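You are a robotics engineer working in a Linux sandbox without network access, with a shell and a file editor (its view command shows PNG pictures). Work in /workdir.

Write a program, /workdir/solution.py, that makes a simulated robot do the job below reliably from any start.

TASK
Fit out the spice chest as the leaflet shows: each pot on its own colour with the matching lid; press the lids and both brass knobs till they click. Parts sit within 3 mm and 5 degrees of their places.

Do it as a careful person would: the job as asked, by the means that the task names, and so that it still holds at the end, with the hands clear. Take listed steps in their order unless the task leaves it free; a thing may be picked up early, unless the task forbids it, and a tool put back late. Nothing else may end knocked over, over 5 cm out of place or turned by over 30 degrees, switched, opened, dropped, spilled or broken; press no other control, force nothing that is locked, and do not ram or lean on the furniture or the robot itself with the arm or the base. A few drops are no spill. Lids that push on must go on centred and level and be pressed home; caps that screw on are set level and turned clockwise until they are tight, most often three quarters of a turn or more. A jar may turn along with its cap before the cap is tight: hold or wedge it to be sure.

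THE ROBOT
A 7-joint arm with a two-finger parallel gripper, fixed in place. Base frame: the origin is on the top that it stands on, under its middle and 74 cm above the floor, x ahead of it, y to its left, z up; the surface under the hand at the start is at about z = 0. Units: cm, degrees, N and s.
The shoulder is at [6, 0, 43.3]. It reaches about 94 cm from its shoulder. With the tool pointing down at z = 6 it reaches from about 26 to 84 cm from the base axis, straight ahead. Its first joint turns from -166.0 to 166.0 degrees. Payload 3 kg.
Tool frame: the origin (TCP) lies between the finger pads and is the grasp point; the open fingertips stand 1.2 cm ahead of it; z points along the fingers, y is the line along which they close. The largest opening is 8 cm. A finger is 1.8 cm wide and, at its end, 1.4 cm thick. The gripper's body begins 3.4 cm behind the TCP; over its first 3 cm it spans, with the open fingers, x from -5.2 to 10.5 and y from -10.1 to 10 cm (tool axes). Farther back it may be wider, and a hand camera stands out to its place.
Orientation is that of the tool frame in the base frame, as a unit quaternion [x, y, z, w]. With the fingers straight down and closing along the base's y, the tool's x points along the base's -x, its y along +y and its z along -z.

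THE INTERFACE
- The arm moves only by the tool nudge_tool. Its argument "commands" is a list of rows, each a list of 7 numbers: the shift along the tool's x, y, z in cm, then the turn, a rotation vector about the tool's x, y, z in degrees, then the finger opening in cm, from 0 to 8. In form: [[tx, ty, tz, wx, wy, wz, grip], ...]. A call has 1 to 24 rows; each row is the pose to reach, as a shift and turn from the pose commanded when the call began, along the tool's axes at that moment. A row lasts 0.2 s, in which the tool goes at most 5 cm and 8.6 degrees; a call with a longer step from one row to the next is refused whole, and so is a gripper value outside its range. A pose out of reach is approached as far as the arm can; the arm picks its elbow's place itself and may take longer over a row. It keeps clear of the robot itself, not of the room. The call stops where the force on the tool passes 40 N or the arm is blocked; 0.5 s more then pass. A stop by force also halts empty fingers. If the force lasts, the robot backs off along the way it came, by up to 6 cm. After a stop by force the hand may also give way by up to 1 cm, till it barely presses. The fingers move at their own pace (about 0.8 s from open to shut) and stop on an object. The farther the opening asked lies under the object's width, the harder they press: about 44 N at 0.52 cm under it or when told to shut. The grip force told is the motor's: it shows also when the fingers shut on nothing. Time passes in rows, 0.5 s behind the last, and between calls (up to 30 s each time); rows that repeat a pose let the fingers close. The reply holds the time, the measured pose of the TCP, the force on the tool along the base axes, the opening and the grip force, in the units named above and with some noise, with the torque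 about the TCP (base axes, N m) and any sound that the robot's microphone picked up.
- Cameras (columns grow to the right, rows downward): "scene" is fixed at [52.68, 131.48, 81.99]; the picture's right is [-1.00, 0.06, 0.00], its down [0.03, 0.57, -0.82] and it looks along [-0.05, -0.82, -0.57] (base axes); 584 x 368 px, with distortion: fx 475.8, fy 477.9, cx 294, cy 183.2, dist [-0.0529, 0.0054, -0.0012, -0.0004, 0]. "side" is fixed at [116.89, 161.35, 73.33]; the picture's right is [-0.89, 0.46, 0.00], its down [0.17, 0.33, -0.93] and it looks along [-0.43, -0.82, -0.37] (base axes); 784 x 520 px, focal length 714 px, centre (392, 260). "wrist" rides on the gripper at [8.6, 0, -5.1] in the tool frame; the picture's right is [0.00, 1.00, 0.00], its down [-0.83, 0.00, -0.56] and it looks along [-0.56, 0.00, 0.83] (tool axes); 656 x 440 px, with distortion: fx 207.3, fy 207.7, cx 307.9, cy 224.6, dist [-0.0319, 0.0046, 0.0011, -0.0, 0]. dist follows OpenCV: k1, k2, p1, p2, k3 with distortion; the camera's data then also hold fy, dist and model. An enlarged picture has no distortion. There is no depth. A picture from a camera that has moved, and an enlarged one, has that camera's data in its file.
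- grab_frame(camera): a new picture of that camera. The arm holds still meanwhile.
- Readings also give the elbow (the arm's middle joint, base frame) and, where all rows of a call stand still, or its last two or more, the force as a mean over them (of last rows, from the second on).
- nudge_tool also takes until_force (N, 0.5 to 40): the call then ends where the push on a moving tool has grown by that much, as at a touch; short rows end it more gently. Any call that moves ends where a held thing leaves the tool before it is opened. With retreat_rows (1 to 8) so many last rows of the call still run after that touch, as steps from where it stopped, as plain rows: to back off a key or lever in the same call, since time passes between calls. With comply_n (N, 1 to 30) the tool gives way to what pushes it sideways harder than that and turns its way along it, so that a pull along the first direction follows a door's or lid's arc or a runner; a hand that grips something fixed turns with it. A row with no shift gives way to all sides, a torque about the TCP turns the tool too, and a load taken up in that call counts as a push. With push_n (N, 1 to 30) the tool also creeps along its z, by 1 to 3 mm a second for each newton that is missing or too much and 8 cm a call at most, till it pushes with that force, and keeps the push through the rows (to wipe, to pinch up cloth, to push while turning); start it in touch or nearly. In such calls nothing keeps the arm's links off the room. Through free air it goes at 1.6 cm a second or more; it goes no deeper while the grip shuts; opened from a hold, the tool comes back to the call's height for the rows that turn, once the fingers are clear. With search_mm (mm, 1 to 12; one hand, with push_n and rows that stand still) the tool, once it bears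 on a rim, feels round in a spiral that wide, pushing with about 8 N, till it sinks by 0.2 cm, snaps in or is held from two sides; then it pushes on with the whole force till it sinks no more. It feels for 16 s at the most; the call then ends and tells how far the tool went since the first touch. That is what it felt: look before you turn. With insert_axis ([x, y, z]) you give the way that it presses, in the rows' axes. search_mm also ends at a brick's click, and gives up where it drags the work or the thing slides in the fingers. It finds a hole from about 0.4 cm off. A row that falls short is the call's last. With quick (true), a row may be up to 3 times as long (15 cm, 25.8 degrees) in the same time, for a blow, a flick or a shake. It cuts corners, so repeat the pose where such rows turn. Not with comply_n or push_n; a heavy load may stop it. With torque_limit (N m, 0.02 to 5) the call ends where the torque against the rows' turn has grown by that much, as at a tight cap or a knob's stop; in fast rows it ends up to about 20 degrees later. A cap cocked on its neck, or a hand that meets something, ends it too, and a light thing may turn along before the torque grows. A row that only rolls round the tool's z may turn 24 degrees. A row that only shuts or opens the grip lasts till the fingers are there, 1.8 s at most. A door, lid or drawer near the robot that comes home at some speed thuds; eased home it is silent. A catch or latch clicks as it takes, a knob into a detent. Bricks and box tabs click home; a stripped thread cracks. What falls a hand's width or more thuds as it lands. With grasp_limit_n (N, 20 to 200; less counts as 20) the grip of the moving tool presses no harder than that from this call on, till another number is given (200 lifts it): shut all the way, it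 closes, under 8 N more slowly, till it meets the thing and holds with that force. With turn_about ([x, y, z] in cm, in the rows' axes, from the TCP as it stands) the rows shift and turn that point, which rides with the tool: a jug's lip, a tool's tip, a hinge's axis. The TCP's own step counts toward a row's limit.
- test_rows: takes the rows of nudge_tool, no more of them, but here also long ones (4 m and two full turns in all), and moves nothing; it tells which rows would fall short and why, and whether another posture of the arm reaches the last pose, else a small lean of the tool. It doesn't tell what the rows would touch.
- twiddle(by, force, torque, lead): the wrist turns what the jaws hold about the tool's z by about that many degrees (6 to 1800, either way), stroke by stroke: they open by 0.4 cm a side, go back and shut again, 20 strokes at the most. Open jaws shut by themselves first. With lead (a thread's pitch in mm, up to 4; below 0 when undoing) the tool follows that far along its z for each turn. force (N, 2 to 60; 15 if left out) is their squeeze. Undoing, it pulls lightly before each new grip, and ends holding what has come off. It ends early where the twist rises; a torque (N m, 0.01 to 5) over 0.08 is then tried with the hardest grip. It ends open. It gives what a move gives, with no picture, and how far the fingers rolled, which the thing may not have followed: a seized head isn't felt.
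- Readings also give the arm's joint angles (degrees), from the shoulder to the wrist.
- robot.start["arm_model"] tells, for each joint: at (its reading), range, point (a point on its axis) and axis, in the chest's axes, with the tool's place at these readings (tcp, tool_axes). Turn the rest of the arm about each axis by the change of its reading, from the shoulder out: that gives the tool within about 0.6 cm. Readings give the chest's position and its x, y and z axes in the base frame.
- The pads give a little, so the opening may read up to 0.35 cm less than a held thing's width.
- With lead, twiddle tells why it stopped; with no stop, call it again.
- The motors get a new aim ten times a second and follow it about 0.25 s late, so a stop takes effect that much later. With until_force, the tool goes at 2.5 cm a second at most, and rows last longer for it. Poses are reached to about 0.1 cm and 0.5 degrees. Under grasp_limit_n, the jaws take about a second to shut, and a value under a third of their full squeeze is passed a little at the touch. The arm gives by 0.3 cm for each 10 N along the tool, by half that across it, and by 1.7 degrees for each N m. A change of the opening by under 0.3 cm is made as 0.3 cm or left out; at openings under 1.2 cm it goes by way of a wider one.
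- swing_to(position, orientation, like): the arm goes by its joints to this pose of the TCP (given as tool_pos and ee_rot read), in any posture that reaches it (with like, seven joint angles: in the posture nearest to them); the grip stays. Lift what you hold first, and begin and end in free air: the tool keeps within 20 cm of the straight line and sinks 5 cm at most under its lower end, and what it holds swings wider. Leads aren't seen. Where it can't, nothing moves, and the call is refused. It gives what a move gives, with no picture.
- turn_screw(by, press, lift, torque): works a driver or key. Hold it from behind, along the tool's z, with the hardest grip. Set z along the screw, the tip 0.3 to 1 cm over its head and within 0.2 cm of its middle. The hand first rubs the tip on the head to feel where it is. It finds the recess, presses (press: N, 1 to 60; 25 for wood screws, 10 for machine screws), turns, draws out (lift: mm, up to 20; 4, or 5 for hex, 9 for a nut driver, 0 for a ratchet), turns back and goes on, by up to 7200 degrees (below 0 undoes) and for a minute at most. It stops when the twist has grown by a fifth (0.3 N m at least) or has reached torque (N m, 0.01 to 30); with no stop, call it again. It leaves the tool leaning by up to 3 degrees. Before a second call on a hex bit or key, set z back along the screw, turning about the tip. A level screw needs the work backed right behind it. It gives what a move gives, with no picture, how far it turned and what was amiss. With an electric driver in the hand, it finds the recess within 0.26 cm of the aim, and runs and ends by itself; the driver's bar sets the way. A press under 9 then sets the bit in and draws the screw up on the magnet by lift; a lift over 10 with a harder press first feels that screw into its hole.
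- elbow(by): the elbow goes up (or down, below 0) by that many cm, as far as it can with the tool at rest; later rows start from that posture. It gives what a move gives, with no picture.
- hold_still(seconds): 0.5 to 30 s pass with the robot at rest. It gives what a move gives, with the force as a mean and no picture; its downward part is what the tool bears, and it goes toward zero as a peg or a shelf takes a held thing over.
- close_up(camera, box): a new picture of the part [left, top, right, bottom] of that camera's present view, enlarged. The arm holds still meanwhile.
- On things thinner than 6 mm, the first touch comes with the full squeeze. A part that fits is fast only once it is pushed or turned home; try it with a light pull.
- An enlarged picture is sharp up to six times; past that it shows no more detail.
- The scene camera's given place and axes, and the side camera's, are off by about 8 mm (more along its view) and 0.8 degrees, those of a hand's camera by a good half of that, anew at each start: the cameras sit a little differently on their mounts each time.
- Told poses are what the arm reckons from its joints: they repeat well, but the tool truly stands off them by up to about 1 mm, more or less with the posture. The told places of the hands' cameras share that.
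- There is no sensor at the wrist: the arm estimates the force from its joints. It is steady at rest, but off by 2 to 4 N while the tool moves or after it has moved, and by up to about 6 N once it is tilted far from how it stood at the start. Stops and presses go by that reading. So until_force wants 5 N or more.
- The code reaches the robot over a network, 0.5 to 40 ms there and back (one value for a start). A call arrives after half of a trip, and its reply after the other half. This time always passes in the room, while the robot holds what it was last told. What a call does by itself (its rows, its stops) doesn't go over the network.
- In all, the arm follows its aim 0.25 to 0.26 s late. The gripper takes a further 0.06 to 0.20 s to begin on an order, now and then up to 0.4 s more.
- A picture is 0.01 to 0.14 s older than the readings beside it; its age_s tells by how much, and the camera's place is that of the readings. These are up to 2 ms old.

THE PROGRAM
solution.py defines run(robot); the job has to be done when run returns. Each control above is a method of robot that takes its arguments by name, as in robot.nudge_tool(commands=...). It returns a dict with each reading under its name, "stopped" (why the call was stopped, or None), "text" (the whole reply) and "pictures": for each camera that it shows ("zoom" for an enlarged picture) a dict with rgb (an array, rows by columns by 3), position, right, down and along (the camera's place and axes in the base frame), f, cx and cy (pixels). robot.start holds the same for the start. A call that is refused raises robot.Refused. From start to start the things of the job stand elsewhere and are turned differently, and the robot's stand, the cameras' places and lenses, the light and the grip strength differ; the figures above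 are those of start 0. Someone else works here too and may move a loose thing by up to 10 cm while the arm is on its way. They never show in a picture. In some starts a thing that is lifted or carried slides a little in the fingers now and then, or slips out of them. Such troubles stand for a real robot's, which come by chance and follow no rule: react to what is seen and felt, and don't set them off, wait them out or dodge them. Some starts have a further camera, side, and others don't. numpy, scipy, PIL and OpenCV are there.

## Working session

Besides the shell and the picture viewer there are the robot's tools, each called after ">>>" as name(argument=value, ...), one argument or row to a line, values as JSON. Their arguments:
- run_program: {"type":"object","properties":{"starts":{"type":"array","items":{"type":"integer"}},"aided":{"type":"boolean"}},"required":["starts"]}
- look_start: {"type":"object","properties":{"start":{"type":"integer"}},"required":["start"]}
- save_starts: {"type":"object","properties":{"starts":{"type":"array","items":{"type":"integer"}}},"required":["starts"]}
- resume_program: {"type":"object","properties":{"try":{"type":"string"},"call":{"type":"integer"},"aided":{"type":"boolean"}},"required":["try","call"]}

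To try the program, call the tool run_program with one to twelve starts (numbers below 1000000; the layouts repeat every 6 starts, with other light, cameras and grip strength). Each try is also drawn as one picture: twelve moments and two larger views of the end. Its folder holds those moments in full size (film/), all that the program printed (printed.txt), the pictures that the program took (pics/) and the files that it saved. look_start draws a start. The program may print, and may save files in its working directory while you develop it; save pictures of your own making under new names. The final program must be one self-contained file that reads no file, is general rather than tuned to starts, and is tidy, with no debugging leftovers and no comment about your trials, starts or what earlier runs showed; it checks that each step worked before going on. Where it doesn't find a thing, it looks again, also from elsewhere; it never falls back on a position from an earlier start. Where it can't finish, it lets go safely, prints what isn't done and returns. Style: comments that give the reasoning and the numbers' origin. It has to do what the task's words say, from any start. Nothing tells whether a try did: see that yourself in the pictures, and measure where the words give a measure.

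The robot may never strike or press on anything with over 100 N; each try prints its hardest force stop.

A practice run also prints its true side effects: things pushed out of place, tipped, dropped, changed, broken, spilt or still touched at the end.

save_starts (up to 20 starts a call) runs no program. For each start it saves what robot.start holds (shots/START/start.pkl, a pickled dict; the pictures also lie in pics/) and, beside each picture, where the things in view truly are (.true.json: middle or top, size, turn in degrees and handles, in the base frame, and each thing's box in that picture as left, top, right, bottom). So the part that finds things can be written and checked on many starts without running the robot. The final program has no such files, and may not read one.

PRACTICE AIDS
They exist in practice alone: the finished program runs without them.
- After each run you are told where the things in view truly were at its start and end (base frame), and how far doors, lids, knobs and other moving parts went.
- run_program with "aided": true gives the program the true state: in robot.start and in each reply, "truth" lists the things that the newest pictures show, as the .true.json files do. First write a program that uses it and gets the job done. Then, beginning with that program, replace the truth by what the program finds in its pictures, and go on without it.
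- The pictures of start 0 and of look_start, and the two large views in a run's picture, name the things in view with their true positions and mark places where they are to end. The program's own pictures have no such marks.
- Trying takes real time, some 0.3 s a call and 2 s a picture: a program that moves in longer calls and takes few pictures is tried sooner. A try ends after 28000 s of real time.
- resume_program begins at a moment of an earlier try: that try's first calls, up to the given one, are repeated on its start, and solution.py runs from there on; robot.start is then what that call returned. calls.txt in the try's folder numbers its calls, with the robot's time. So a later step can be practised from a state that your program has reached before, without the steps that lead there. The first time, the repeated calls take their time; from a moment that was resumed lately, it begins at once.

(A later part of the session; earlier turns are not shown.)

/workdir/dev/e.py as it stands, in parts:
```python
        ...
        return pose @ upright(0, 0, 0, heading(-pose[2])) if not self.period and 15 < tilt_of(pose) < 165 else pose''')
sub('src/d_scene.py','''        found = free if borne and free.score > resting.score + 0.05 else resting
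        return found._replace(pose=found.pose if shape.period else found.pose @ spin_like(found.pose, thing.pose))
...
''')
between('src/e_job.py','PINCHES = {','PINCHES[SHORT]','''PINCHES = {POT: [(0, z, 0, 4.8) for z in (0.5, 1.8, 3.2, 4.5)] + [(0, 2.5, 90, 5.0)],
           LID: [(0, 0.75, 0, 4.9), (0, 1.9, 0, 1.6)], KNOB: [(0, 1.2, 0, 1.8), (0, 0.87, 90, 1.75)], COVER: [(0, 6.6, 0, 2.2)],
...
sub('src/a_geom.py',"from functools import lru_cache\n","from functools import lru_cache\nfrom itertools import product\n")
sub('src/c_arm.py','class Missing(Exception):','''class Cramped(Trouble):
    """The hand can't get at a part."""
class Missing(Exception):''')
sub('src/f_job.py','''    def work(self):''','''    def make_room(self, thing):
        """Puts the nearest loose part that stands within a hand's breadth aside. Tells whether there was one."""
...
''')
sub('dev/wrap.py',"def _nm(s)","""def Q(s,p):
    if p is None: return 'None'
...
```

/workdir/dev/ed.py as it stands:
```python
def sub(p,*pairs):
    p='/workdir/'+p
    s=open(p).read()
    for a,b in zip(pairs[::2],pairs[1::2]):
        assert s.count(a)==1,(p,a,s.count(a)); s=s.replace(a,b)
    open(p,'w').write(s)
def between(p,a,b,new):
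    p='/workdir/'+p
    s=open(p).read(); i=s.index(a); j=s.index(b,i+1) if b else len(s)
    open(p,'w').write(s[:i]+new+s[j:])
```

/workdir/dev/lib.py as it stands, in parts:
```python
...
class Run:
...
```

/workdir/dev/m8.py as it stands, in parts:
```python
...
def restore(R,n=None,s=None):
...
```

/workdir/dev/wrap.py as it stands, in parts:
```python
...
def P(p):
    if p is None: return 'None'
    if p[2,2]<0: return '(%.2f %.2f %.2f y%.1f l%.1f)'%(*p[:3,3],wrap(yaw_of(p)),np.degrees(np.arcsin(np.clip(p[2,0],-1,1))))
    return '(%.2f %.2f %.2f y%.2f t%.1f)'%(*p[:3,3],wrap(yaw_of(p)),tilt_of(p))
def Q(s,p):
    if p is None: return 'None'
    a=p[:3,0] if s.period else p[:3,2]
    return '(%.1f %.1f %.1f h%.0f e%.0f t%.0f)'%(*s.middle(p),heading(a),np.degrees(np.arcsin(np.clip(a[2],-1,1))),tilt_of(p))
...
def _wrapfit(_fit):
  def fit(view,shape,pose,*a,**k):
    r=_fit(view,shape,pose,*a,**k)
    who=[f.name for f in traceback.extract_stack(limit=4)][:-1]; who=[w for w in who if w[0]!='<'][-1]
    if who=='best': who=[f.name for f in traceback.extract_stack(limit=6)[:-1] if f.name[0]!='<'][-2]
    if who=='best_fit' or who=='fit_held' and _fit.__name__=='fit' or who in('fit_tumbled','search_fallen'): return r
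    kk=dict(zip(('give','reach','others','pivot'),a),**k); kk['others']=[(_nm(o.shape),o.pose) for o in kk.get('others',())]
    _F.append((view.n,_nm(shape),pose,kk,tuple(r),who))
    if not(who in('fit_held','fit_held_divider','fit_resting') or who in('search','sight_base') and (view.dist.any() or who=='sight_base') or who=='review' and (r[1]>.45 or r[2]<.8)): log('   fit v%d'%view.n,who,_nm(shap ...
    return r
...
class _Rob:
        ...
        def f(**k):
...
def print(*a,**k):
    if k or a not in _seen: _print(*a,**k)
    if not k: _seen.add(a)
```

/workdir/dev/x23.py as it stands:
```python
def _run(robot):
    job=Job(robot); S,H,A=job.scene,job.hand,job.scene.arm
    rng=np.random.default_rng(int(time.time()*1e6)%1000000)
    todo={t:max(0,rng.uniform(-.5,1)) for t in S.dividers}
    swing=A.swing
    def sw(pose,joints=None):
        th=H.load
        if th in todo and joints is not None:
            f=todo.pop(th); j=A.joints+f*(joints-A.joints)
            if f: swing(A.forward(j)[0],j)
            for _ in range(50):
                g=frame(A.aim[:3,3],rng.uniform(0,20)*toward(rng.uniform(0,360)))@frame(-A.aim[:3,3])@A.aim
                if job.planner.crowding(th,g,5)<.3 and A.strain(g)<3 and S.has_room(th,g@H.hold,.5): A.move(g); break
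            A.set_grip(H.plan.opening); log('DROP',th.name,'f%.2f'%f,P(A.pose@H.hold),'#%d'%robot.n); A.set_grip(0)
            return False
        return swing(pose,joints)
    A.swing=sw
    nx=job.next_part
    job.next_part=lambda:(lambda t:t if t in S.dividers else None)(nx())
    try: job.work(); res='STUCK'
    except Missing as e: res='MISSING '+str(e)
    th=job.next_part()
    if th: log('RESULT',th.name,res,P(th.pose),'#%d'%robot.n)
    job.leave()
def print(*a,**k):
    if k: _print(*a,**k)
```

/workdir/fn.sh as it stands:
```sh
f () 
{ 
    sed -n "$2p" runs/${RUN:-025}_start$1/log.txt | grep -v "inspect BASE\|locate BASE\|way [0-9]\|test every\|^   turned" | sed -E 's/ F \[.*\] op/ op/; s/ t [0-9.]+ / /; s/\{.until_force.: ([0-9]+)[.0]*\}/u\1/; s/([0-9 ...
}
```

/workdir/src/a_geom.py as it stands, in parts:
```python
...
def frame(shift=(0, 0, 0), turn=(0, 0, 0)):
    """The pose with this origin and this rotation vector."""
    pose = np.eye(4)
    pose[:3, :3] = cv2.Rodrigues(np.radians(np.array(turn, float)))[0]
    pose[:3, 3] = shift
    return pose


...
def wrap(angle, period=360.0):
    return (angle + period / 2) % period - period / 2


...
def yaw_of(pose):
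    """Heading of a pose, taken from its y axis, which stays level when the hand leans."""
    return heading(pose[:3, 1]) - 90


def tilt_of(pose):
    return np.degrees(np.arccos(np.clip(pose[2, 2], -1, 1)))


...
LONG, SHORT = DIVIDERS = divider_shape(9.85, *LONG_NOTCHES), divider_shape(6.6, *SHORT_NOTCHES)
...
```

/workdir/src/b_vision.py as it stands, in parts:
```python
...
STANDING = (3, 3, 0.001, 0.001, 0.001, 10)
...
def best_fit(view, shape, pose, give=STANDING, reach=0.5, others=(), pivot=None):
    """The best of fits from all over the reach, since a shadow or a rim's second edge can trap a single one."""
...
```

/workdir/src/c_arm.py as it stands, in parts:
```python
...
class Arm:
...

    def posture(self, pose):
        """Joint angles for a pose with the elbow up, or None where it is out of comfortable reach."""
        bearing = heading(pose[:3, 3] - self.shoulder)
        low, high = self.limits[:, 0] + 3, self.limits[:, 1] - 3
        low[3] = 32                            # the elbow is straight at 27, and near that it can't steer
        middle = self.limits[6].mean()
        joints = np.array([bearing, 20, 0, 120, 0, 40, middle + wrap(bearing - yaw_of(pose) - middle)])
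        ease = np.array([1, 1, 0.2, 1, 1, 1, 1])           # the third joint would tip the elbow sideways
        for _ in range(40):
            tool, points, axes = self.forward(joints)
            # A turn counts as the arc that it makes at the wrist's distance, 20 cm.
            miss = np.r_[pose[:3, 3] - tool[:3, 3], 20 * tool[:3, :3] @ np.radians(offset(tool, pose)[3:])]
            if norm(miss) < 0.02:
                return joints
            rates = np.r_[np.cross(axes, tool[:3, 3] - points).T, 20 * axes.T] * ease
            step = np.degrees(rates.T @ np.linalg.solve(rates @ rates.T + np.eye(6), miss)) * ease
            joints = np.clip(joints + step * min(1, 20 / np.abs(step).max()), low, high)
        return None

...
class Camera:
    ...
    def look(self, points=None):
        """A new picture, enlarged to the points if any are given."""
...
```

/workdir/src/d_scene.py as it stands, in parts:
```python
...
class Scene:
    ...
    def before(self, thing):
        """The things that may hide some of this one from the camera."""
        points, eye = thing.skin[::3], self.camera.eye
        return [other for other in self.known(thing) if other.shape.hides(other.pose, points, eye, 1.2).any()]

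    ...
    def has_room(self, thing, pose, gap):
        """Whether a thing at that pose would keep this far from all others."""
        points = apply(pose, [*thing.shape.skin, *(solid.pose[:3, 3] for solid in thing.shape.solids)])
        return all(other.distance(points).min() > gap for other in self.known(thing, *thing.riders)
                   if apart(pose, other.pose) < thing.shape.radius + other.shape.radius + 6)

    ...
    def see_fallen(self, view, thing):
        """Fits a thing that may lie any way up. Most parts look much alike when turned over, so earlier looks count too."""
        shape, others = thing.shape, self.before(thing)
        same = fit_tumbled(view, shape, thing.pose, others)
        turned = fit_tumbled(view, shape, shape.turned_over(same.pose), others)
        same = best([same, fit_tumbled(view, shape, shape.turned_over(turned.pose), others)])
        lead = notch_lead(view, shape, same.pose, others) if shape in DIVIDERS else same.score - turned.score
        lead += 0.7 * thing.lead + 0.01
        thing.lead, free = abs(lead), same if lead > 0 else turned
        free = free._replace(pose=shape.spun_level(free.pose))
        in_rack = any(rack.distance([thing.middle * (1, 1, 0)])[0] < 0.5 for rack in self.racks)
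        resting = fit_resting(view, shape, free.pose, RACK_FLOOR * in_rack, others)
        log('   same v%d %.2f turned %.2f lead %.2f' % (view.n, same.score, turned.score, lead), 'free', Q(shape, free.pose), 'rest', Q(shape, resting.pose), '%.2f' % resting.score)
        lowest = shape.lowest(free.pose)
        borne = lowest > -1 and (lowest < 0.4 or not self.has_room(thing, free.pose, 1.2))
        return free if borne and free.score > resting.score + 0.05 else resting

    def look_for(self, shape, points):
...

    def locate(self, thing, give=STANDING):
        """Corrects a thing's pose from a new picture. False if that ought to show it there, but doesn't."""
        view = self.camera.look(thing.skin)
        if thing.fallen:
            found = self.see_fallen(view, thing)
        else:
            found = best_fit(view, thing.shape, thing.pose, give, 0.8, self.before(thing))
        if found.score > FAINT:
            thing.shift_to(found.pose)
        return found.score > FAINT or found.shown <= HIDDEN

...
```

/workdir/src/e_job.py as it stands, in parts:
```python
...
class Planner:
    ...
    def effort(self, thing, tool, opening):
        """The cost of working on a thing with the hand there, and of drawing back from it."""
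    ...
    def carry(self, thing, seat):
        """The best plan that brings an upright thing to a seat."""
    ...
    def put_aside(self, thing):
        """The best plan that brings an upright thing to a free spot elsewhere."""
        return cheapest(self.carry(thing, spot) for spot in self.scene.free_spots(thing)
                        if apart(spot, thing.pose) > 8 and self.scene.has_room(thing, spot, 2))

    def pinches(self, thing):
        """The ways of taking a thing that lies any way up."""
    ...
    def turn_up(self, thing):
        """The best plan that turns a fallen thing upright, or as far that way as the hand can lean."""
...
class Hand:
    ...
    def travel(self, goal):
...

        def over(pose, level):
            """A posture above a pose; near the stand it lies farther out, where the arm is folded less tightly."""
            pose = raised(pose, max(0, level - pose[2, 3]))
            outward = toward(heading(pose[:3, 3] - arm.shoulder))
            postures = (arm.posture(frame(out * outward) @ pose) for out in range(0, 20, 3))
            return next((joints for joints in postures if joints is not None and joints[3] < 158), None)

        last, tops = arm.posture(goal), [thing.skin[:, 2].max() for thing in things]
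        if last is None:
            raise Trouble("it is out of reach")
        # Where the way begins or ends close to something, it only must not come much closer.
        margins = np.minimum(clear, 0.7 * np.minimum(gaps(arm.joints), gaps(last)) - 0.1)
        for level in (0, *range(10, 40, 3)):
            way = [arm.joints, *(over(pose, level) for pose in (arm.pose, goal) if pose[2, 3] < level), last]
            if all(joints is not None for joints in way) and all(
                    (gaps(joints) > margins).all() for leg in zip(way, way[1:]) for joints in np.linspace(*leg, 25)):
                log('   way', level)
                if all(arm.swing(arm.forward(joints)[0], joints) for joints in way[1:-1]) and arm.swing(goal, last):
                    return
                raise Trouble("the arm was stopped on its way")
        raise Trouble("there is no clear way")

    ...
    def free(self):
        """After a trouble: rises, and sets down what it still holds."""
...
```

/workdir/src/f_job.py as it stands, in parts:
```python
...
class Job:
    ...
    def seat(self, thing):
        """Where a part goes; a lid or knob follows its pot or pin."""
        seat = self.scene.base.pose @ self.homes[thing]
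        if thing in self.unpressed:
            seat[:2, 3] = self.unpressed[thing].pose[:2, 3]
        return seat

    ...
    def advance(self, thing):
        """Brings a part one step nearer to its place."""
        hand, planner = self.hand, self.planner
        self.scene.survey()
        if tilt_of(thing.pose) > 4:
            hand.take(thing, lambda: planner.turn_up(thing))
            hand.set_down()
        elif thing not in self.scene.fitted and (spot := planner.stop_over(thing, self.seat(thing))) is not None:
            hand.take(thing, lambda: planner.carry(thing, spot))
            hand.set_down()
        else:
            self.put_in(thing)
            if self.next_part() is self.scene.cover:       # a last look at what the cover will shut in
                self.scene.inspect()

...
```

View /workdir/pics/a.png

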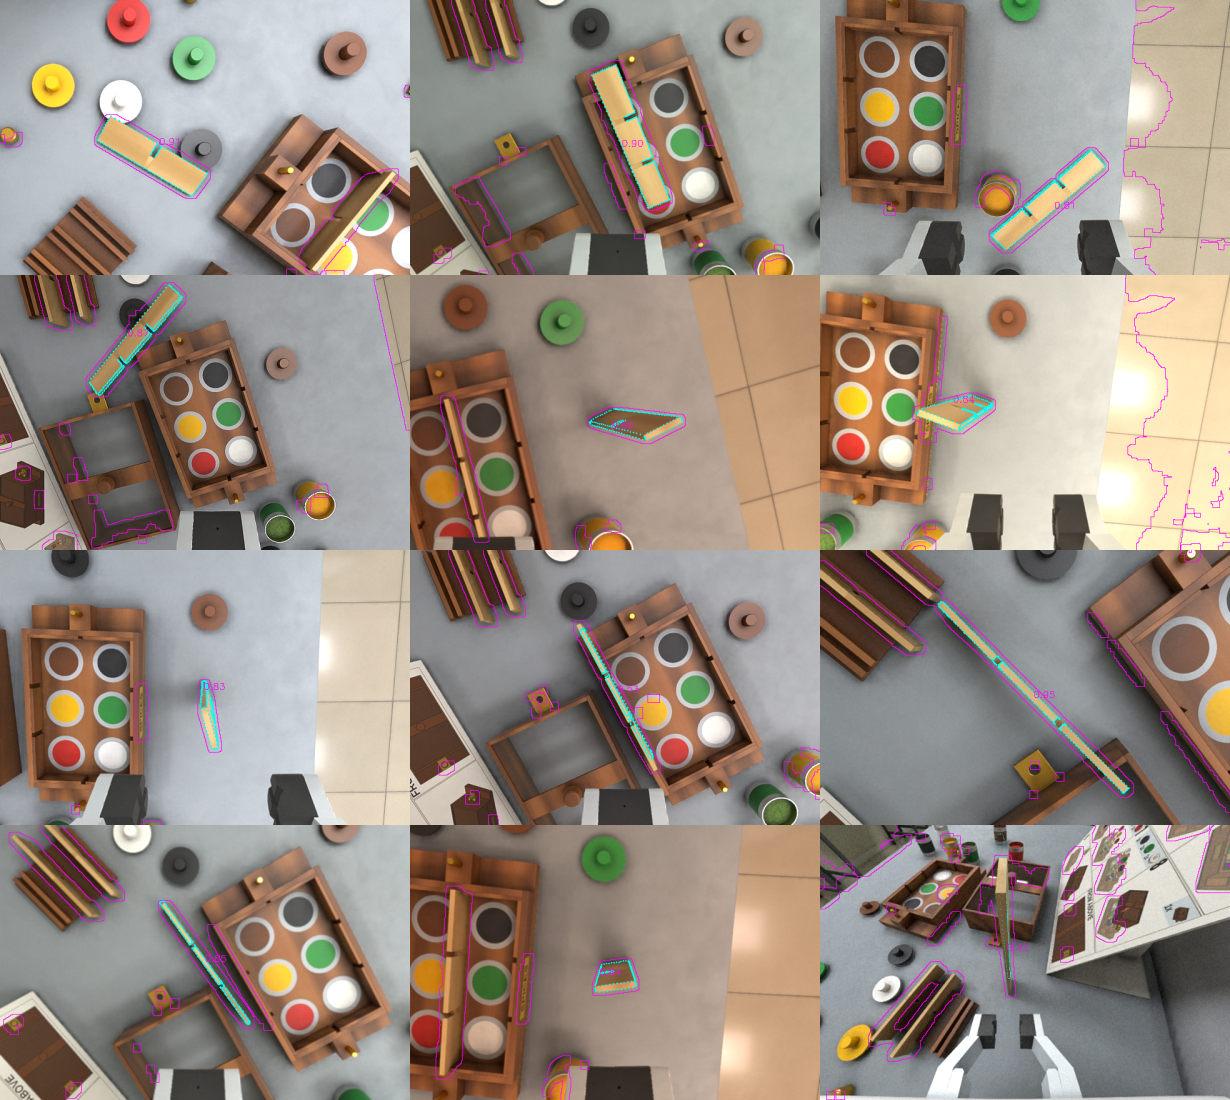

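```bash
cd /workdir; . ./fn.sh; f 6 76,136 150 | grep -v "^ fit v"| head -50;  f 6 160,188 150 | grep -v "^ fit v\|^ #.*swing"
```

```text
 #81 swing 0 (51.3 -5.4 31.0 y-6.8 l26.1) op 0.0 15.9 [ -7 9 0 124 0 74 0] 
 same v54 0.9 turned 0.9 lead 0.0 free (50.6 2.1 4.4 h41 e25 t89) rest (50.9 3.0 0.2 h44 e0 t90) 0.56
FALLEN (50.6 2.1 4.4 h41 e25 t89) s0.9 v0.97
PLAN long divider (51.6 0.9 4.3 y-45.8 t88.9) 41.7 (38.7 31.4 9.8 y120.0 t90.0) (39.8 30.2 9.9 y30.0 l72.0) (50.5 2.1 4.7 y-138.1 l7.4)
 #85 nudge 1 (51.3 -5.4 30.9 y-7.0 l26.1) op 4.4 0.1 
 #86 swing 0 (49.9 1.4 11.6 y-138.1 l7.2) op 4.4 0.1 [ -25 27 18 147 -30 4 -201] 
 same v57 0.9 turned 0.8 lead 0.0 free (50.6 2.1 4.5 h41 e25 t89) rest (48.6 1.1 0.2 h46 e0 t90) 0.44
 #90 nudge 15 u12 (50.5 2.0 4.7 y-138.3 l7.2) op 4.4 0.1 
 same v58 0.9 turned 0.8 lead 0.1 free (50.6 2.2 4.5 h41 e25 t88) rest (47.5 -0.3 0.2 h43 e0 t90) 0.25
 #92 nudge 1 (50.5 2.0 4.8 y-138.3 l7.2) op 3.1 20.0 
 #93 nudge 5 (50.5 2.1 11.8 y-138.1 l7.2) op 3.1 19.7 
TROUBLE long divider there is no clear way (50.5 2.1 11.8 y-138.1 l7.2) 3.15
 #94 nudge 7 (50.5 2.0 18.7 y-138.1 l7.2) op 3.1 19.8 
 #95 REFUSED swing_to it found no way there; nothing moved
 #96 swing 0 (50.0 13.1 13.3 y125.1 l-11.1) op 3.1 19.5 [ -9 37 25 117 -14 65 -96] 
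 #97 swing 0 (39.7 30.2 16.9 y30.3 l71.8) op 3.1 20.2 [ 37 54 1 85 7 112 6] 
PLUMB (39.5 30.1 16.8 h-99 e90 t90) 0.8 [ 6.9 0.0 -0.0 2. -0.0 0.05]
 #99 nudge 3 (39.8 30.1 13.4 y28.2 l72.0) op 3.1 20.1 
 #100 nudge 6 (39.8 30.1 12.9 y28.4 l72.0) op 3.1 20.1 
PLUMB (39.6 30.0 12.9 h53 e90 t90) 0.8 [ 3.0 0.0 0.0 0.0 0.0 -0.07]
 #102 nudge 1 (39.8 30.2 11.9 y28.4 l71.9) op 3.1 20.2 
 #103 nudge 7 (39.8 30.1 11.4 y28.4 l72.0) op 3.1 20.4 
 #104 nudge 7 u9 (39.8 30.1 10.2 y28.4 l72.0) op 3.1 19.9 
 #105 nudge 10 u9 (39.8 30.1 10.0 y28.4 l72.0) op 3.1 20.2 row 8: touch as was asked; the commanded pos 
 #106 nudge 1 (39.8 30.1 9.9 y28.4 l72.0) op 4.5 0.1 
 #107 nudge 3 (45.6 33.2 12.1 y28.3 l71.9) op 4.5 0.1 
 same v61 0.9 turned 0.8 lead 0.0 free (39.5 30.1 9.9 h-129 e90 t90) rest (39.5 30.0 9.9 h-100 e90 t90) 0.77
 #109 nudge 7 (45.6 33.2 31.0 y28.3 l71.9) op 4.5 0.0 
 #110 swing 0 (50.5 21.4 31.0 y25.5 l24.0) op 4.5 0.2 [ 25 13 0 117 0 74 0] 
PLAN long divider (38.7 31.4 9.8 y119.4 l89.8) 7.6 (42.5 42.2 0.0 y-150.0 t0.0) (42.4 42.1 2.5 y30.0 l-30.0) (40.0 29.2 10.0 y-60.6 l60.1)
 #113 nudge 1 (50.5 21.4 31.0 y25.5 l24.1) op 1.8 0.2 
 #114 swing 0 (43.0 24.0 13.4 y-60.6 l60.0) op 1.8 0.0 [ 11 32 3 131 66 64 18] 
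 same v65 0.9 turned 0.9 lead 0.0 free (39.6 30.2 9.8 h151 e90 t90) rest (39.6 30.1 9.8 h-163 e90 t90) 0.92
 #118 nudge 16 u12 (40.0 29.2 9.9 y-60.5 l59.9) op 1.8 0.1 
 same v66 0.7 turned 0.4 lead 0.3 free (38.3 32.2 8.8 h-58 e76 t104) rest (38.3 32.2 9.9 h-155 e90 t90) 0.55
 #120 nudge 3 (42.9 23.9 13.4 y-60.6 l59.9) op 1.8 0.0 
PLAN long divider (37.4 33.4 9.8 y124.3 t90.0) 7.2 (42.5 42.2 0.0 y-150.0 t0.0) (42.4 42.1 2.5 y30.0 l-30.0) (38.8 31.3 10.0 y-55.6 l60.0)
 #121 nudge 1 (43.0 24.0 13.4 y-60.5 l59.9) op 1.8 0.1 
 #122 swing 0 (42.2 26.3 13.5 y-55.5 l59.9) op 1.8 0.0 [ 15 33 3 129 64 65 19] 
 same v68 0.5 turned 0.6 lead 0.2 free (36.1 35.7 8.2 h-61 e88 t92) rest (36.5 35.1 9.8 h-144 e90 t90) 0.49
 same v69 0.5 turned 0.6 lead 0.0 free (35.9 36.1 9.4 h124 e86 t86) rest (36.1 35.8 9.8 h-146 e90 t90) 0.51
PLAN long divider (35.2 37.1 9.8 y122.6 l90.0) 8.5 (42.5 42.2 0.0 y-150.0 t0.0) (42.4 42.1 2.5 y30.0 l-30.0) (36.5 35.0 10.0 y-57.4 l60.0)
 #126 nudge 1 (42.3 26.3 13.5 y-55.6 l59.9) op 1.8 0.1 
 #127 swing 0 (39.8 29.9 13.4 y-57.5 l60.0) op 1.8 0.0 [ 20 32 3 132 71 62 18] 
 same v71 0.3 turned 0.3 lead 0.0 free (35.0 38.8 10.1 h-70 e84 t96) rest (34.8 38.9 9.8 h20 e90 t90) 0.23
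TROUBLE long divider things aren't as they were last seen (39.8 29.9 13.4 y-57.5 l60.0) 1.85
 #130 nudge 6 (39.8 29.9 31.0 y-57.5 l59.7) op 1.8 0.0 
 #151 nudge 1 (43.2 23.7 12.8 y-60.9 l65.9) op 1.8 0.0 
 same v84 0.8 turned 0.8 lead 0.0 free (39.6 30.1 9.8 h71 e-90 t90) rest (39.6 30.1 9.8 h26 e-90 t90) 0.86
 #158 nudge 16 u12 (39.1 30.9 9.9 y119.4 l60.2) op 1.8 0.0 
 same v85 0.5 turned 0.5 lead -0.0 free (39.9 30.7 9.9 h87 e-88 t92) rest (39.9 30.6 9.9 h41 e-90 t90) 0.29
 #160 nudge 3 (36.1 36.1 13.5 y119.5 l60.1) op 1.8 0.1 
PLAN long divider (39.1 32.0 9.9 y-59.7 l-88.1) 7.7 (42.5 42.1 0.0 y30.0 t0.0) (42.4 42.1 2.5 y30.0 l-30.0) (40.4 29.8 9.9 y-59.7 l61.6)
 #161 nudge 1 (36.1 36.1 13.5 y119.4 l60.2) op 1.8 0.2 
 same v87 0.8 turned 0.7 lead 0.0 free (39.4 30.3 9.4 h-51 e-89 t89) rest (39.5 30.1 9.9 h6 e-90 t90) 0.78
 same v88 0.7 turned 0.7 lead 0.0 free (39.6 30.1 9.9 h-69 e-90 t90) rest (39.5 30.1 9.9 h14 e-90 t90) 0.78
PLAN long divider (38.6 31.4 9.8 y-58.2 t90.0) 7.1 (37.5 36.9 0.0 y60.0 t0.0) (37.5 36.9 2.5 y60.0 l-18.0) (40.0 29.2 9.9 y-58.2 l72.0)
 #168 nudge 1 (43.4 24.5 13.3 y-59.8 l61.5) op 1.8 0.0 
 same v90 0.8 turned 0.8 lead 0.0 free (39.6 30.1 9.9 h-31 e-90 t90) rest (39.6 30.1 9.9 h21 e-90 t90) 0.84
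 #173 nudge 16 u12 (40.0 29.3 9.9 y-59.7 l72.0) op 1.8 0.0 
 same v91 0.8 turned 0.8 lead 0.0 free (39.7 30.2 9.8 h-35 e-90 t90) rest (39.7 30.2 9.9 h19 e-90 t90) 0.85
 #175 nudge 3 (43.3 23.5 12.1 y-59.6 l72.0) op 1.8 0.1 
TROUBLE long divider the fingers can't get round it (43.3 23.5 12.1 y-59.6 l72.0) 1.85
```

```bash
cd /workdir/dev; python3 - <<'E'
from ed import *
sub('src/c_arm.py','''    def posture(self, pose):
        """Joint angles for a pose with the elbow up, or None where it is out of comfortable reach."""
''','''    def posture(self, pose, like=None):
        """Joint angles for a pose with the elbow up, or None where it is out of comfortable reach.

        The wrist turns more than once round; it is kept in mid range, or wound up as in `like`.
        """
''','''        middle = self.limits[6].mean()
        joints = np.array([bearing, 20, 0, 120, 0, 40, middle + wrap(bearing - yaw_of(pose) - middle)])
''','''        wrist = self.limits[6].mean() if like is None else like[6]
        joints = np.array([bearing, 20, 0, 120, 0, 40, wrist + wrap(bearing - yaw_of(pose) - wrist)])
''')
sub('src/e_job.py','def over(pose, level):','def over(pose, like, level):','arm.posture(frame(out * outward) @ pose) for','arm.posture(frame(out * outward) @ pose, like) for',
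'''            way = [arm.joints, *(over(pose, level) for pose in (arm.pose, goal) if pose[2, 3] < level), last]
''','''            ends = [(pose, like) for pose, like in ((arm.pose, arm.joints), (goal, last)) if pose[2, 3] < level]
            way = [arm.joints, *(over(*end, level) for end in ends), last]
''')
sub('src/d_scene.py','''    def locate(self, thing, give=STANDING):
        """Corrects a thing's pose from a new picture. False if that ought to show it there, but doesn't."""
        view = self.camera.look(thing.skin)
        if thing.fallen:
            found = self.see_fallen(view, thing)
        else:
            found = best_fit(view, thing.shape, thing.pose, give, 0.8, self.before(thing))
''','''    def locate(self, thing, give=None):
        """Corrects a thing's pose from a new picture. False if that ought to show it there, but doesn't."""
        view = self.camera.look(thing.skin)
        if thing.fallen and not give:
            found = self.see_fallen(view, thing)
        else:
            found = best_fit(view, thing.shape, thing.pose, give or STANDING, 0.8, self.before(thing))
''')
E
cd ..; ./build.sh dev/x23.py
```

```text
1977 solution.py
```

>>> run_program(
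  starts=[12,13,14,15,16,17],
  aided=true,
)

```text
start 12: the program ran to its end; ended at 260 s after 182 calls; force stops 0; side effects: none; picture: runs/026_start12/film.png
truly, at the start (base frame, cm): teak chest base middle [50.6, 21.3, 3.0], turned -138.0 degrees; long divider middle [49.3, -14.1, 2.1], turned -144.0 degrees; short divider middle [44.7, -7.6, 2.1], turned -144.0 degrees; short divider middle [47.0, -10.9, 2.1], turned -144.0 degrees; brown spice pot middle [83.3, 31.0, 2.5], turned -164.0 degrees; red spice pot middle [76.9, 23.7, 2.5], turned -171.0 degrees; yellow spice pot middle [59.3, 40.9, 2.5], turned -132.0 degrees; green spice pot middle [68.7, 30.7, 2.5], turned -132.0 degrees; black spice pot middle [67.2, 43.1, 2.5], turned -133.0 degrees; chest cover middle [63.6, 7.5, 3.9], turned -134.0 degrees; white spice pot middle [57.6, 54.1, 2.5], turned -165.0 degrees; red pot lid middle [21.1, 0.1, 1.1], turned -111.0 degrees; brown pot lid middle [29.5, 23.9, 1.1], turned -163.0 degrees; white pot lid middle [30.0, -2.5, 1.1], turned -136.0 degrees; green pot lid middle [26.7, 6.8, 1.1], turned -140.0 degrees; black pot lid middle [37.3, 5.7, 1.1], turned -169.0 degrees
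truly, at the end (base frame, cm): teak chest base middle [50.6, 21.3, 3.0], turned -138.0 degrees; long divider middle [53.2, 11.0, 1.6], turned -139.0 degrees; short divider middle [46.9, 45.6, 1.6], turned 0.0 degrees; short divider middle [47.0, -10.8, 2.1], turned -144.0 degrees; brown spice pot middle [83.3, 31.0, 2.5], turned -164.0 degrees; red spice pot middle [76.9, 23.7, 2.5], turned -171.0 degrees; yellow spice pot middle [59.3, 40.9, 2.5], turned -132.0 degrees; green spice pot middle [68.7, 30.7, 2.5], turned -132.0 degrees; black spice pot middle [67.2, 43.1, 2.5], turned -133.0 degrees; chest cover middle [61.7, 5.1, 3.9], turned -134.0 degrees; white spice pot middle [57.6, 54.1, 2.5], turned -165.0 degrees; red pot lid middle [21.1, 0.1, 1.1], turned -111.0 degrees; brown pot lid middle [29.5, 23.9, 1.1], turned -163.0 degrees; white pot lid middle [30.0, -2.5, 1.1], turned -136.0 degrees; green pot lid middle [26.7, 6.8, 1.1], turned -140.0 degrees; black pot lid middle [37.7, 37.0, 1.1], turned -124.0 degrees

start 13: the program ran to its end; ended at 313 s after 296 calls; force stops 0; side effects: none; picture: runs/026_start13/film.png
truly, at the start (base frame, cm): teak chest base middle [40.4, -20.5, 3.0], turned -179.0 degrees; long divider middle [21.1, -41.3, 2.1], turned -178.0 degrees; short divider middle [20.7, -33.3, 2.1], turned -178.0 degrees; short divider middle [20.9, -37.3, 2.1], turned -178.0 degrees; brown spice pot middle [78.9, -31.6, 2.5], turned -164.0 degrees; red spice pot middle [69.9, -31.3, 2.5], turned -166.0 degrees; yellow spice pot middle [56.0, -3.0, 2.5], turned -161.0 degrees; green spice pot middle [60.8, -16.1, 2.5], turned 178.0 degrees; black spice pot middle [68.7, -9.9, 2.5], turned -179.0 degrees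; chest cover middle [50.7, -38.2, 3.9], turned 180.0 degrees; white spice pot middle [79.6, -15.2, 2.5], turned 153.0 degrees; red pot lid middle [17.1, -6.3, 1.1], turned -171.0 degrees; brown pot lid middle [28.5, -5.9, 1.1], turned 174.0 degrees; white pot lid middle [10.6, -27.4, 1.1], turned -167.0 degrees; green pot lid middle [17.7, -14.6, 1.1], turned -143.0 degrees; black pot lid middle [20.8, -23.9, 1.1], turned -174.0 degrees
truly, at the end (base frame, cm): teak chest base middle [40.4, -20.5, 3.0], turned -179.0 degrees; long divider middle [40.4, -20.5, 3.6], turned 1.0 degrees; short divider middle [43.7, -20.4, 3.6], turned -89.0 degrees; short divider middle [37.2, -20.6, 3.6], turned 91.0 degrees; brown spice pot middle [78.9, -31.6, 2.5], turned -164.0 degrees; red spice pot middle [69.9, -31.3, 2.5], turned -166.0 degrees; yellow spice pot middle [56.0, -3.0, 2.5], turned -161.0 degrees; green spice pot middle [60.8, -16.1, 2.5], turned 178.0 degrees; black spice pot middle [68.7, -9.9, 2.5], turned -179.0 degrees; chest cover middle [50.7, -38.2, 3.9], turned 180.0 degrees; white spice pot middle [79.6, -15.2, 2.5], turned 153.0 degrees; red pot lid middle [17.1, -6.3, 1.1], turned -171.0 degrees; brown pot lid middle [28.5, -5.9, 1.1], turned 174.0 degrees; white pot lid middle [10.6, -27.4, 1.1], turned -167.0 degrees; green pot lid middle [17.7, -14.6, 1.1], turned -143.0 degrees; black pot lid middle [20.8, -23.9, 1.1], turned -174.0 degrees

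start 14: the program ran to its end; ended at 601 s after 431 calls; force stops 1, the hardest at 40 N; side effects: none; picture: runs/026_start14/film.png
truly, at the start (base frame, cm): teak chest base middle [49.7, 20.6, 3.0], turned -141.0 degrees; long divider middle [42.4, -12.4, 2.1], turned -148.0 degrees; short divider middle [38.2, -5.6, 2.1], turned -148.0 degrees; short divider middle [40.3, -9.0, 2.1], turned -148.0 degrees; brown spice pot middle [79.6, 41.7, 2.5], turned -165.0 degrees; red spice pot middle [76.7, 25.5, 2.5], turned -120.0 degrees; yellow spice pot middle [60.1, 39.8, 2.5], turned -133.0 degrees; green spice pot middle [64.1, 33.3, 2.5], turned -148.0 degrees; black spice pot middle [53.0, 47.9, 2.5], turned -105.0 degrees; chest cover middle [64.9, 7.9, 3.9], turned -137.0 degrees; white spice pot middle [61.2, 54.8, 2.5], turned -130.0 degrees; red pot lid middle [19.4, 0.3, 1.1], turned -148.0 degrees; brown pot lid middle [31.9, 26.0, 1.1], turned -164.0 degrees; white pot lid middle [33.4, -0.2, 1.1], turned -124.0 degrees; green pot lid middle [20.1, 11.2, 1.1], turned -170.0 degrees; black pot lid middle [36.9, 6.3, 1.1], turned -131.0 degrees
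truly, at the end (base frame, cm): teak chest base middle [49.7, 20.6, 3.0], turned -141.0 degrees; long divider middle [49.7, 20.6, 3.6], turned 39.0 degrees; short divider middle [52.2, 22.7, 3.6], turned -51.0 degrees; short divider middle [47.2, 18.6, 3.6], turned -51.0 degrees; brown spice pot middle [79.6, 41.7, 2.5], turned -165.0 degrees; red spice pot middle [76.7, 25.5, 2.5], turned -120.0 degrees; yellow spice pot middle [60.1, 39.8, 2.5], turned -133.0 degrees; green spice pot middle [64.1, 33.3, 2.5], turned -148.0 degrees; black spice pot middle [55.1, 54.5, 2.5], turned -106.0 degrees; chest cover middle [64.9, 7.9, 3.9], turned -137.0 degrees; white spice pot middle [61.2, 54.8, 2.5], turned -130.0 degrees; red pot lid middle [19.4, 0.3, 1.1], turned -148.0 degrees; brown pot lid middle [31.9, 26.0, 1.1], turned -164.0 degrees; white pot lid middle [33.4, -0.2, 1.1], turned -124.0 degrees; green pot lid middle [20.1, 11.2, 1.1], turned -170.0 degrees; black pot lid middle [36.9, 6.3, 1.1], turned -131.0 degrees

start 15: the program ran to its end; ended at 292 s after 154 calls; force stops 0; side effects: none; picture: runs/026_start15/film.png
truly, at the start (base frame, cm): teak chest base middle [48.2, 20.8, 3.0], turned -139.0 degrees; long divider middle [41.9, -13.7, 2.1], turned -136.0 degrees; short divider middle [36.3, -8.0, 2.1], turned -136.0 degrees; short divider middle [39.1, -10.8, 2.1], turned -136.0 degrees; brown spice pot middle [82.6, 31.7, 2.5], turned -140.0 degrees; red spice pot middle [70.9, 38.0, 2.5], turned -140.0 degrees; yellow spice pot middle [47.2, 37.9, 2.5], turned -134.0 degrees; green spice pot middle [61.4, 37.4, 2.5], turned -125.0 degrees; black spice pot middle [56.8, 49.2, 2.5], turned -113.0 degrees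; chest cover middle [65.3, 7.7, 3.9], turned -133.0 degrees; white spice pot middle [72.2, 54.3, 2.5], turned -159.0 degrees; red pot lid middle [20.4, -2.0, 1.1], turned -111.0 degrees; brown pot lid middle [30.8, 11.2, 1.1], turned -125.0 degrees; white pot lid middle [33.6, 0.0, 1.1], turned -136.0 degrees; green pot lid middle [27.2, 21.6, 1.1], turned -156.0 degrees; black pot lid middle [38.7, 4.4, 1.1], turned -135.0 degrees
truly, at the end (base frame, cm): teak chest base middle [48.2, 20.8, 3.0], turned -139.0 degrees; long divider middle [50.9, 15.4, 4.8], turned -138.0 degrees; short divider middle [36.3, -7.9, 2.1], turned -136.0 degrees; short divider middle [39.1, -10.8, 2.1], turned -136.0 degrees; brown spice pot middle [82.6, 31.7, 2.5], turned -140.0 degrees; red spice pot middle [70.9, 38.0, 2.5], turned -140.0 degrees; yellow spice pot middle [47.2, 37.9, 2.5], turned -134.0 degrees; green spice pot middle [61.4, 37.4, 2.5], turned -125.0 degrees; black spice pot middle [56.8, 49.2, 2.5], turned -113.0 degrees; chest cover middle [65.3, 7.7, 3.9], turned -133.0 degrees; white spice pot middle [72.2, 54.3, 2.5], turned -159.0 degrees; red pot lid middle [20.4, -2.0, 1.1], turned -111.0 degrees; brown pot lid middle [30.8, 11.2, 1.1], turned -125.0 degrees; white pot lid middle [33.6, 0.0, 1.1], turned -136.0 degrees; green pot lid middle [27.2, 21.6, 1.1], turned -156.0 degrees; black pot lid middle [51.2, -22.4, 1.1], turned 166.0 degrees

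start 16: the program ran to its end; ended at 282 s after 164 calls; force stops 0; side effects: none; picture: runs/026_start16/film.png
truly, at the start (base frame, cm): teak chest base middle [48.8, 20.3, 3.0], turned -135.0 degrees; long divider middle [42.1, -13.3, 2.1], turned -145.0 degrees; short divider middle [37.5, -6.7, 2.1], turned -145.0 degrees; short divider middle [39.8, -10.0, 2.1], turned -145.0 degrees; brown spice pot middle [77.8, 45.1, 2.5], turned -119.0 degrees; red spice pot middle [73.4, 36.3, 2.5], turned -104.0 degrees; yellow spice pot middle [53.1, 41.7, 2.5], turned -144.0 degrees; green spice pot middle [59.4, 38.0, 2.5], turned -135.0 degrees; black spice pot middle [67.0, 41.4, 2.5], turned -138.0 degrees; chest cover middle [63.3, 10.5, 3.9], turned -139.0 degrees; white spice pot middle [64.1, 50.7, 2.5], turned -133.0 degrees; red pot lid middle [18.6, 14.1, 1.1], turned -167.0 degrees; brown pot lid middle [35.6, 26.8, 1.1], turned -168.0 degrees; white pot lid middle [32.6, 0.2, 1.1], turned -130.0 degrees; green pot lid middle [24.9, 3.2, 1.1], turned -113.0 degrees; black pot lid middle [39.3, 4.2, 1.1], turned -132.0 degrees
truly, at the end (base frame, cm): teak chest base middle [47.1, 22.8, 3.0], turned -137.0 degrees; long divider middle [50.9, 10.2, 1.6], turned -135.0 degrees; short divider middle [47.0, 11.3, 4.3], turned -59.0 degrees; short divider middle [39.7, -9.9, 2.1], turned -145.0 degrees; brown spice pot middle [77.8, 45.1, 2.5], turned -119.0 degrees; red spice pot middle [73.4, 36.3, 2.5], turned -104.0 degrees; yellow spice pot middle [53.1, 41.7, 2.5], turned -144.0 degrees; green spice pot middle [59.4, 38.0, 2.5], turned -135.0 degrees; black spice pot middle [67.0, 41.4, 2.5], turned -138.0 degrees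; chest cover middle [63.3, 10.5, 3.9], turned -139.0 degrees; white spice pot middle [64.1, 50.7, 2.5], turned -133.0 degrees; red pot lid middle [18.6, 14.1, 1.1], turned -167.0 degrees; brown pot lid middle [35.6, 26.8, 1.1], turned -168.0 degrees; white pot lid middle [39.1, 33.4, 1.1], turned -85.0 degrees; green pot lid middle [24.9, 3.2, 1.1], turned -113.0 degrees; black pot lid middle [47.7, -23.0, 1.1], turned 93.0 degrees

start 17: the program ran to its end; ended at 786 s after 574 calls; force stops 0; side effects: none; picture: runs/026_start17/film.png
truly, at the start (base frame, cm): teak chest base middle [50.2, -18.6, 3.0], turned 172.0 degrees; long divider middle [21.8, -40.3, 2.1], turned -176.0 degrees; short divider middle [21.2, -32.4, 2.1], turned -176.0 degrees; short divider middle [21.5, -36.3, 2.1], turned -176.0 degrees; brown spice pot middle [82.3, -26.1, 2.5], turned 176.0 degrees; red spice pot middle [76.1, -35.4, 2.5], turned -160.0 degrees; yellow spice pot middle [69.5, -8.9, 2.5], turned -171.0 degrees; green spice pot middle [72.5, -24.1, 2.5], turned 179.0 degrees; black spice pot middle [78.5, -11.7, 2.5], turned -160.0 degrees; chest cover middle [54.4, -38.8, 3.9], turned 171.0 degrees; white spice pot middle [86.9, -5.5, 2.5], turned -176.0 degrees; red pot lid middle [23.1, -7.7, 1.1], turned -169.0 degrees; brown pot lid middle [38.4, -3.2, 1.1], turned -143.0 degrees; white pot lid middle [22.6, -25.3, 1.1], turned -164.0 degrees; green pot lid middle [22.9, -15.9, 1.1], turned 164.0 degrees; black pot lid middle [29.8, -22.9, 1.1], turned 180.0 degrees
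truly, at the end (base frame, cm): teak chest base middle [50.2, -18.6, 3.0], turned 172.0 degrees; long divider middle [50.2, -18.6, 3.6], turned 172.0 degrees; short divider middle [46.9, -18.2, 3.6], turned 82.0 degrees; short divider middle [53.3, -19.1, 3.6], turned 82.0 degrees; brown spice pot middle [82.3, -26.1, 2.5], turned 176.0 degrees; red spice pot middle [76.1, -35.4, 2.5], turned -160.0 degrees; yellow spice pot middle [69.5, -8.9, 2.5], turned -171.0 degrees; green spice pot middle [72.5, -24.1, 2.5], turned 179.0 degrees; black spice pot middle [78.5, -11.7, 2.5], turned -160.0 degrees; chest cover middle [54.4, -38.8, 3.9], turned 171.0 degrees; white spice pot middle [86.9, -5.5, 2.5], turned -176.0 degrees; red pot lid middle [23.1, -7.7, 1.1], turned -169.0 degrees; brown pot lid middle [38.1, -4.3, 1.1], turned -144.0 degrees; white pot lid middle [22.5, -25.3, 1.1], turned -164.0 degrees; green pot lid middle [22.9, -15.9, 1.1], turned 164.0 degrees; black pot lid middle [29.9, -22.9, 1.1], turned 179.0 degrees
```

```bash
cd /workdir; for s in 12 13 14 15 16 17; do echo == $s; ./ev 026_start$s . ; done; export RUN=026; . ./fn.sh; for s in 12 15 16; do grep -m3 -B1 CRAMPED runs/026_start$s/log.txt | head -2 | cut -c1-150; done; grep -B6 -A1 "passed its limit" runs/026_start14/log.txt | cut -c1-190
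```

```text
== 12
61 DROP long f0.7 (53.4 11.1 10.2 y40.4 t5.5) #69
63 T long stopped
425 DROP second short f0.2 (44.6 -7.5 8.0 y36.0 t0.6) #119
427 T long stopped
x8 1072 T long no room for the hand
1130 RESULT long STUCK (53.2 11.1 0.0 y40.9 t0.0) #181
== 13
59 DROP long f0.0 (21.3 -41.1 7.5 y2.4 t4.3) #67
61 T long stopped
878 OK long 
899 DROP first short f0.3 (27.1 -31.3 9.0 y-29.4 t3.4) #142
901 T first short stopped
1417 OK first short 
1435 DROP second short f0.0 (20.8 -32.8 7.3 y3.0 t3.5) #214
1437 T second short stopped
1907 T second short changed
2436 OK second short 
== 14
59 DROP long f0.0 (42.9 -12.5 7.4 y31.5 t7.8) #66
61 T long stopped
1901 OK long 
1920 DROP first short f0.2 (43.3 -5.1 8.3 y50.8 t4.6) #207
1922 T first short stopped
x2 2706 T first short changed
3874 OK first short 
3894 DROP second short f0.0 (38.1 -5.4 7.4 y31.6 t0.8) #347
3896 T second short stopped
5042 OK second short 
== 15
60 DROP long f0.8 (49.4 14.0 10.4 y41.6 t3.6) #68
62 T long stopped
x10 583 T long no room for the hand
657 RESULT long STUCK (51.3 14.8 -0.0 y42.1 t0.0) #153
== 16
51 DROP long f0.7 (49.7 10.7 9.9 y42.3 t0.1) #59
53 T long stopped
413 DROP second short f0.5 (45.0 10.4 7.0 y106.8 t2.4) #107
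415 T long stopped
x8 759 T long no room for the hand
817 RESULT long STUCK (50.2 10.1 0.9 y45.1 t3.9) #163
== 17
58 DROP long f0.0 (21.5 -40.3 7.4 y4.2 t1.5) #66
60 T long stopped
562 OK long 
581 DROP first short f0.2 (27.8 -34.8 8.9 y19.6 t16.7) #128
583 T first short stopped
x3 2213 T first short changed
x2 4386 T first short it has slid in the fingers
5096 OK first short 
5111 T second short it has slid in the fingers
5116 DROP second short f0.0 (21.1 -31.3 14.3 y4.7 t13.7) #409
5118 T second short stopped
7845 OK second short 
FALLEN (53.2 11.1 1.6 h41 e0 t0) s0.92 v1.00
CRAMPED long divider
   same v56 0.91 turned 0.90 lead 0.27 free (49.9 14.4 4.9 h42 e-8 t8) rest (51.3 14.9 1.6 h42 e-0 t0) 0.96
CRAMPED long divider
FALLEN (50.3 10.2 2.5 h45 e-4 t4) s0.89 v1.00
CRAMPED long divider
```

```bash
cd /workdir/dev; python3 - <<'E'
from ed import *
sub('dev/wrap.py',"who in('fit_tumbled','search_fallen')","who in('fit_tumbled','search_fallen','improved')")
sub('src/d_scene.py','''        return free if borne and free.score > resting.score + 0.05 else resting
''','''        rests = resting.score + 0.05 > free.score and self.has_room(thing, resting.pose, -0.4)
        return free if borne and not rests else resting
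''')
sub('src/f_job.py','''        if tilt_of(thing.pose) > 4:
''','''        if tilt_of(thing.pose) > 4 or thing.fallen and np.isinf(planner.carry(thing, self.seat(thing)).cost):
''')
E
cat > p7.py <<'E'
from m8 import *
for s,n in ((12,1),(16,1),(15,1)):
    R=Run('026_start%d'%s); job,S=restore(R,n); th=S.dividers[0]; pl=job.planner
    if s==15: th.pose=[f for f in R.F if f[0]==56 and f[5]=='tumbled'][0][4][0]
    T=list(pl.pinches(th)); e=np.array([pl.effort(th,th.pose@t.grasp,t.opening) for t in T]); print(s,Q(th.shape,th.pose),len(T),np.isfinite(e).sum())
    t=time.time(); p=pl.turn_up(th); print('  ',p.cost,p.seat is not None and (p.grasp[:3,3],P(th.pose@p.grasp),P(p.seat),P(p.seat@p.grasp)),time.time()-t, pl.put_aside(S.cover).cost)
E
python3 p7.py; cd ..; grep -v improved runs/026_start14/log.txt | grep -B5 -A2 "limit" | cut -c1-200
```

```text
12 (53.2 11.1 1.6 h41 e0 t0) 592 0
   inf False 8.048474788665771 inf
16 (50.3 10.2 2.5 h45 e-4 t4) 553 44
   6.240377021706919 (array([-7.53,  0.  ,  2.6 ]), '(45.11 4.86 3.95 y45.1 l-2.5)', '(25.60 22.05 0.00 y-90.00 t0.0)', '(25.60 29.58 2.60 y-90.0 l-6.0)') 6.7547712326049805 inf
15 (49.9 14.4 4.9 h42 e-8 t8) 553 151
   2.0067732310185535 (array([-0.06, -0.  ,  2.59]), '(49.99 14.45 5.92 y42.0 l-4.5)', '(51.15 -22.47 0.00 y-180.00 t0.0)', '(51.22 -22.47 2.59 y-180.0 l-12.0)') 1.8459076881408691 inf
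```

```bash
cd /workdir/dev; python3 - <<'E'
from ed import *
between('src/e_job.py','           LONG: [(1.5 * x','PINCHES[SHORT]','''           LONG: [(1.5 * x, z, 0, 0.5) for x in range(-6, 7) for z in (0.1, 0.9, 2.3, 3.1)]
           + [(1.5 * x, 1.6, 90 + askew, 3.2) for x in range(-6, 7) for askew in (0, -13, 13, -26, 26)]}
''')
E
python3 p7.py; cd ..; grep -n "40 N\|passed" runs/026_start14/texts.txt | cut -c1-200; export RUN=026; . ./fn.sh; n=$(grep "40 N\|passed" runs/026_start14/texts.txt | head -1 | cut -d' ' -f1);  grep -v improved runs/026_start14/log.txt | grep -B6 -A2 "  $n " | cut -c1-200
```

```text
12 (53.2 11.1 1.6 h41 e0 t0) 1224 11
   8.869580533864834 (array([-7.5,  0. ,  3.4]), '(47.55 6.23 3.40 y40.9 l-0.0)', '(37.64 37.03 0.00 y90.00 t0.0)', '(37.64 29.53 3.40 y90.0 l-0.0)') 10.480458974838257 inf
16 (50.3 10.2 2.5 h45 e-4 t4) 1091 94
   6.240377021706919 (array([-7.53,  0.  ,  2.6 ]), '(45.11 4.86 3.95 y45.1 l-2.5)', '(25.60 22.05 0.00 y-90.00 t0.0)', '(25.60 29.58 2.60 y-90.0 l-6.0)') 12.737059116363525 inf
15 (49.9 14.4 4.9 h42 e-8 t8) 1036 399
   2.0067732310185535 (array([-0.06, -0.  ,  2.59]), '(49.99 14.45 5.92 y42.0 l-4.5)', '(51.15 -22.47 0.00 y-180.00 t0.0)', '(51.22 -22.47 2.59 y-180.0 l-12.0)') 2.4293200969696045 inf
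1649:stops so far: 1, the hardest at 40 N
1650:stopped in row 10: the force on the tool passed its limit at 40 N (the readings are from after the stop); the commanded pose is now the measured one
1664:stops so far: 1, the hardest at 40 N
1677:stops so far: 1, the hardest at 40 N
1691:stops so far: 1, the hardest at 40 N
1703:stops so far: 1, the hardest at 40 N
1716:stops so far: 1, the hardest at 40 N
1730:stops so far: 1, the hardest at 40 N
1743:stops so far: 1, the hardest at 40 N
1755:stops so far: 1, the hardest at 40 N
1769:stops so far: 1, the hardest at 40 N
1782:stops so far: 1, the hardest at 40 N
1795:stops so far: 1, the hardest at 40 N
1808:stops so far: 1, the hardest at 40 N
1821:stops so far: 1, the hardest at 40 N
1834:stops so far: 1, the hardest at 40 N
1847:stops so far: 1, the hardest at 40 N
1860:stops so far: 1, the hardest at 40 N
1873:stops so far: 1, the hardest at 40 N
1886:stops so far: 1, the hardest at 40 N
1899:stops so far: 1, the hardest at 40 N
1912:stops so far: 1, the hardest at 40 N
1925:stops so far: 1, the hardest at 40 N
1938:stops so far: 1, the hardest at 40 N
1951:stops so far: 1, the hardest at 40 N
1965:stops so far: 1, the hardest at 40 N
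1978:stops so far: 1, the hardest at 40 N
1992:stops so far: 1, the hardest at 40 N
2004:stops so far: 1, the hardest at 40 N
2017:stops so far: 1, the hardest at 40 N
2031:stops so far: 1, the hardest at 40 N
2044:stops so far: 1, the hardest at 40 N
2057:stops so far: 1, the hardest at 40 N
2071:stops so far: 1, the hardest at 40 N
2085:stops so far: 1, the hardest at 40 N
2098:stops so far: 1, the hardest at 40 N
2111:stops so far: 1, the hardest at 40 N
2123:stops so far: 1, the hardest at 40 N
2135:stops so far: 1, the hardest at 40 N
2147:stops so far: 1, the hardest at 40 N
2161:stops so far: 1, the hardest at 40 N
2173:stops so far: 1, the hardest at 40 N
2187:stops so far: 1, the hardest at 40 N
2199:stops so far: 1, the hardest at 40 N
2213:stops so far: 1, the hardest at 40 N
2225:stops so far: 1, the hardest at 40 N
2238:stops so far: 1, the hardest at 40 N
2252:stops so far: 1, the hardest at 40 N
2265:stops so far: 1, the hardest at 40 N
2277:stops so far: 1, the hardest at 40 N
2290:stops so far: 1, the hardest at 40 N
2303:stops so far: 1, the hardest at 40 N
2316:stops so far: 1, the hardest at 40 N
2331:stops so far: 1, the hardest at 40 N
2344:stops so far: 1, the hardest at 40 N
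2358:stops so far: 1, the hardest at 40 N
2370:stops so far: 1, the hardest at 40 N
2383:stops so far: 1, the hardest at 40 N
2397:stops so far: 1, the hardest at 40 N
2410:stops so far: 1, the hardest at 40 N
2422:stops so far: 1, the hardest at 40 N
2434:stops so far: 1, the hardest at 40 N
2446:stops so far: 1, the hardest at 40 N
2460:stops so far: 1, the hardest at 40 N
2473:stops so far: 1, the hardest at 40 N
2486:stops so far: 1, the hardest at 40 N
2499:stops so far: 1, the hardest at 40 N
2512:stops so far: 1, the hardest at 40 N
2525:stops so far: 1, the hardest at 40 N
2538:stops so far: 1, the hardest at 40 N
2551:stops so far: 1, the hardest at 40 N
2564:stops so far: 1, the hardest at 40 N
2577:stops so far: 1, the hardest at 40 N
2590:stops so far: 1, the hardest at 40 N
2604:stops so far: 1, the hardest at 40 N
2617:stops so far: 1, the hardest at 40 N
2630:stops so far: 1, the hardest at 40 N
```

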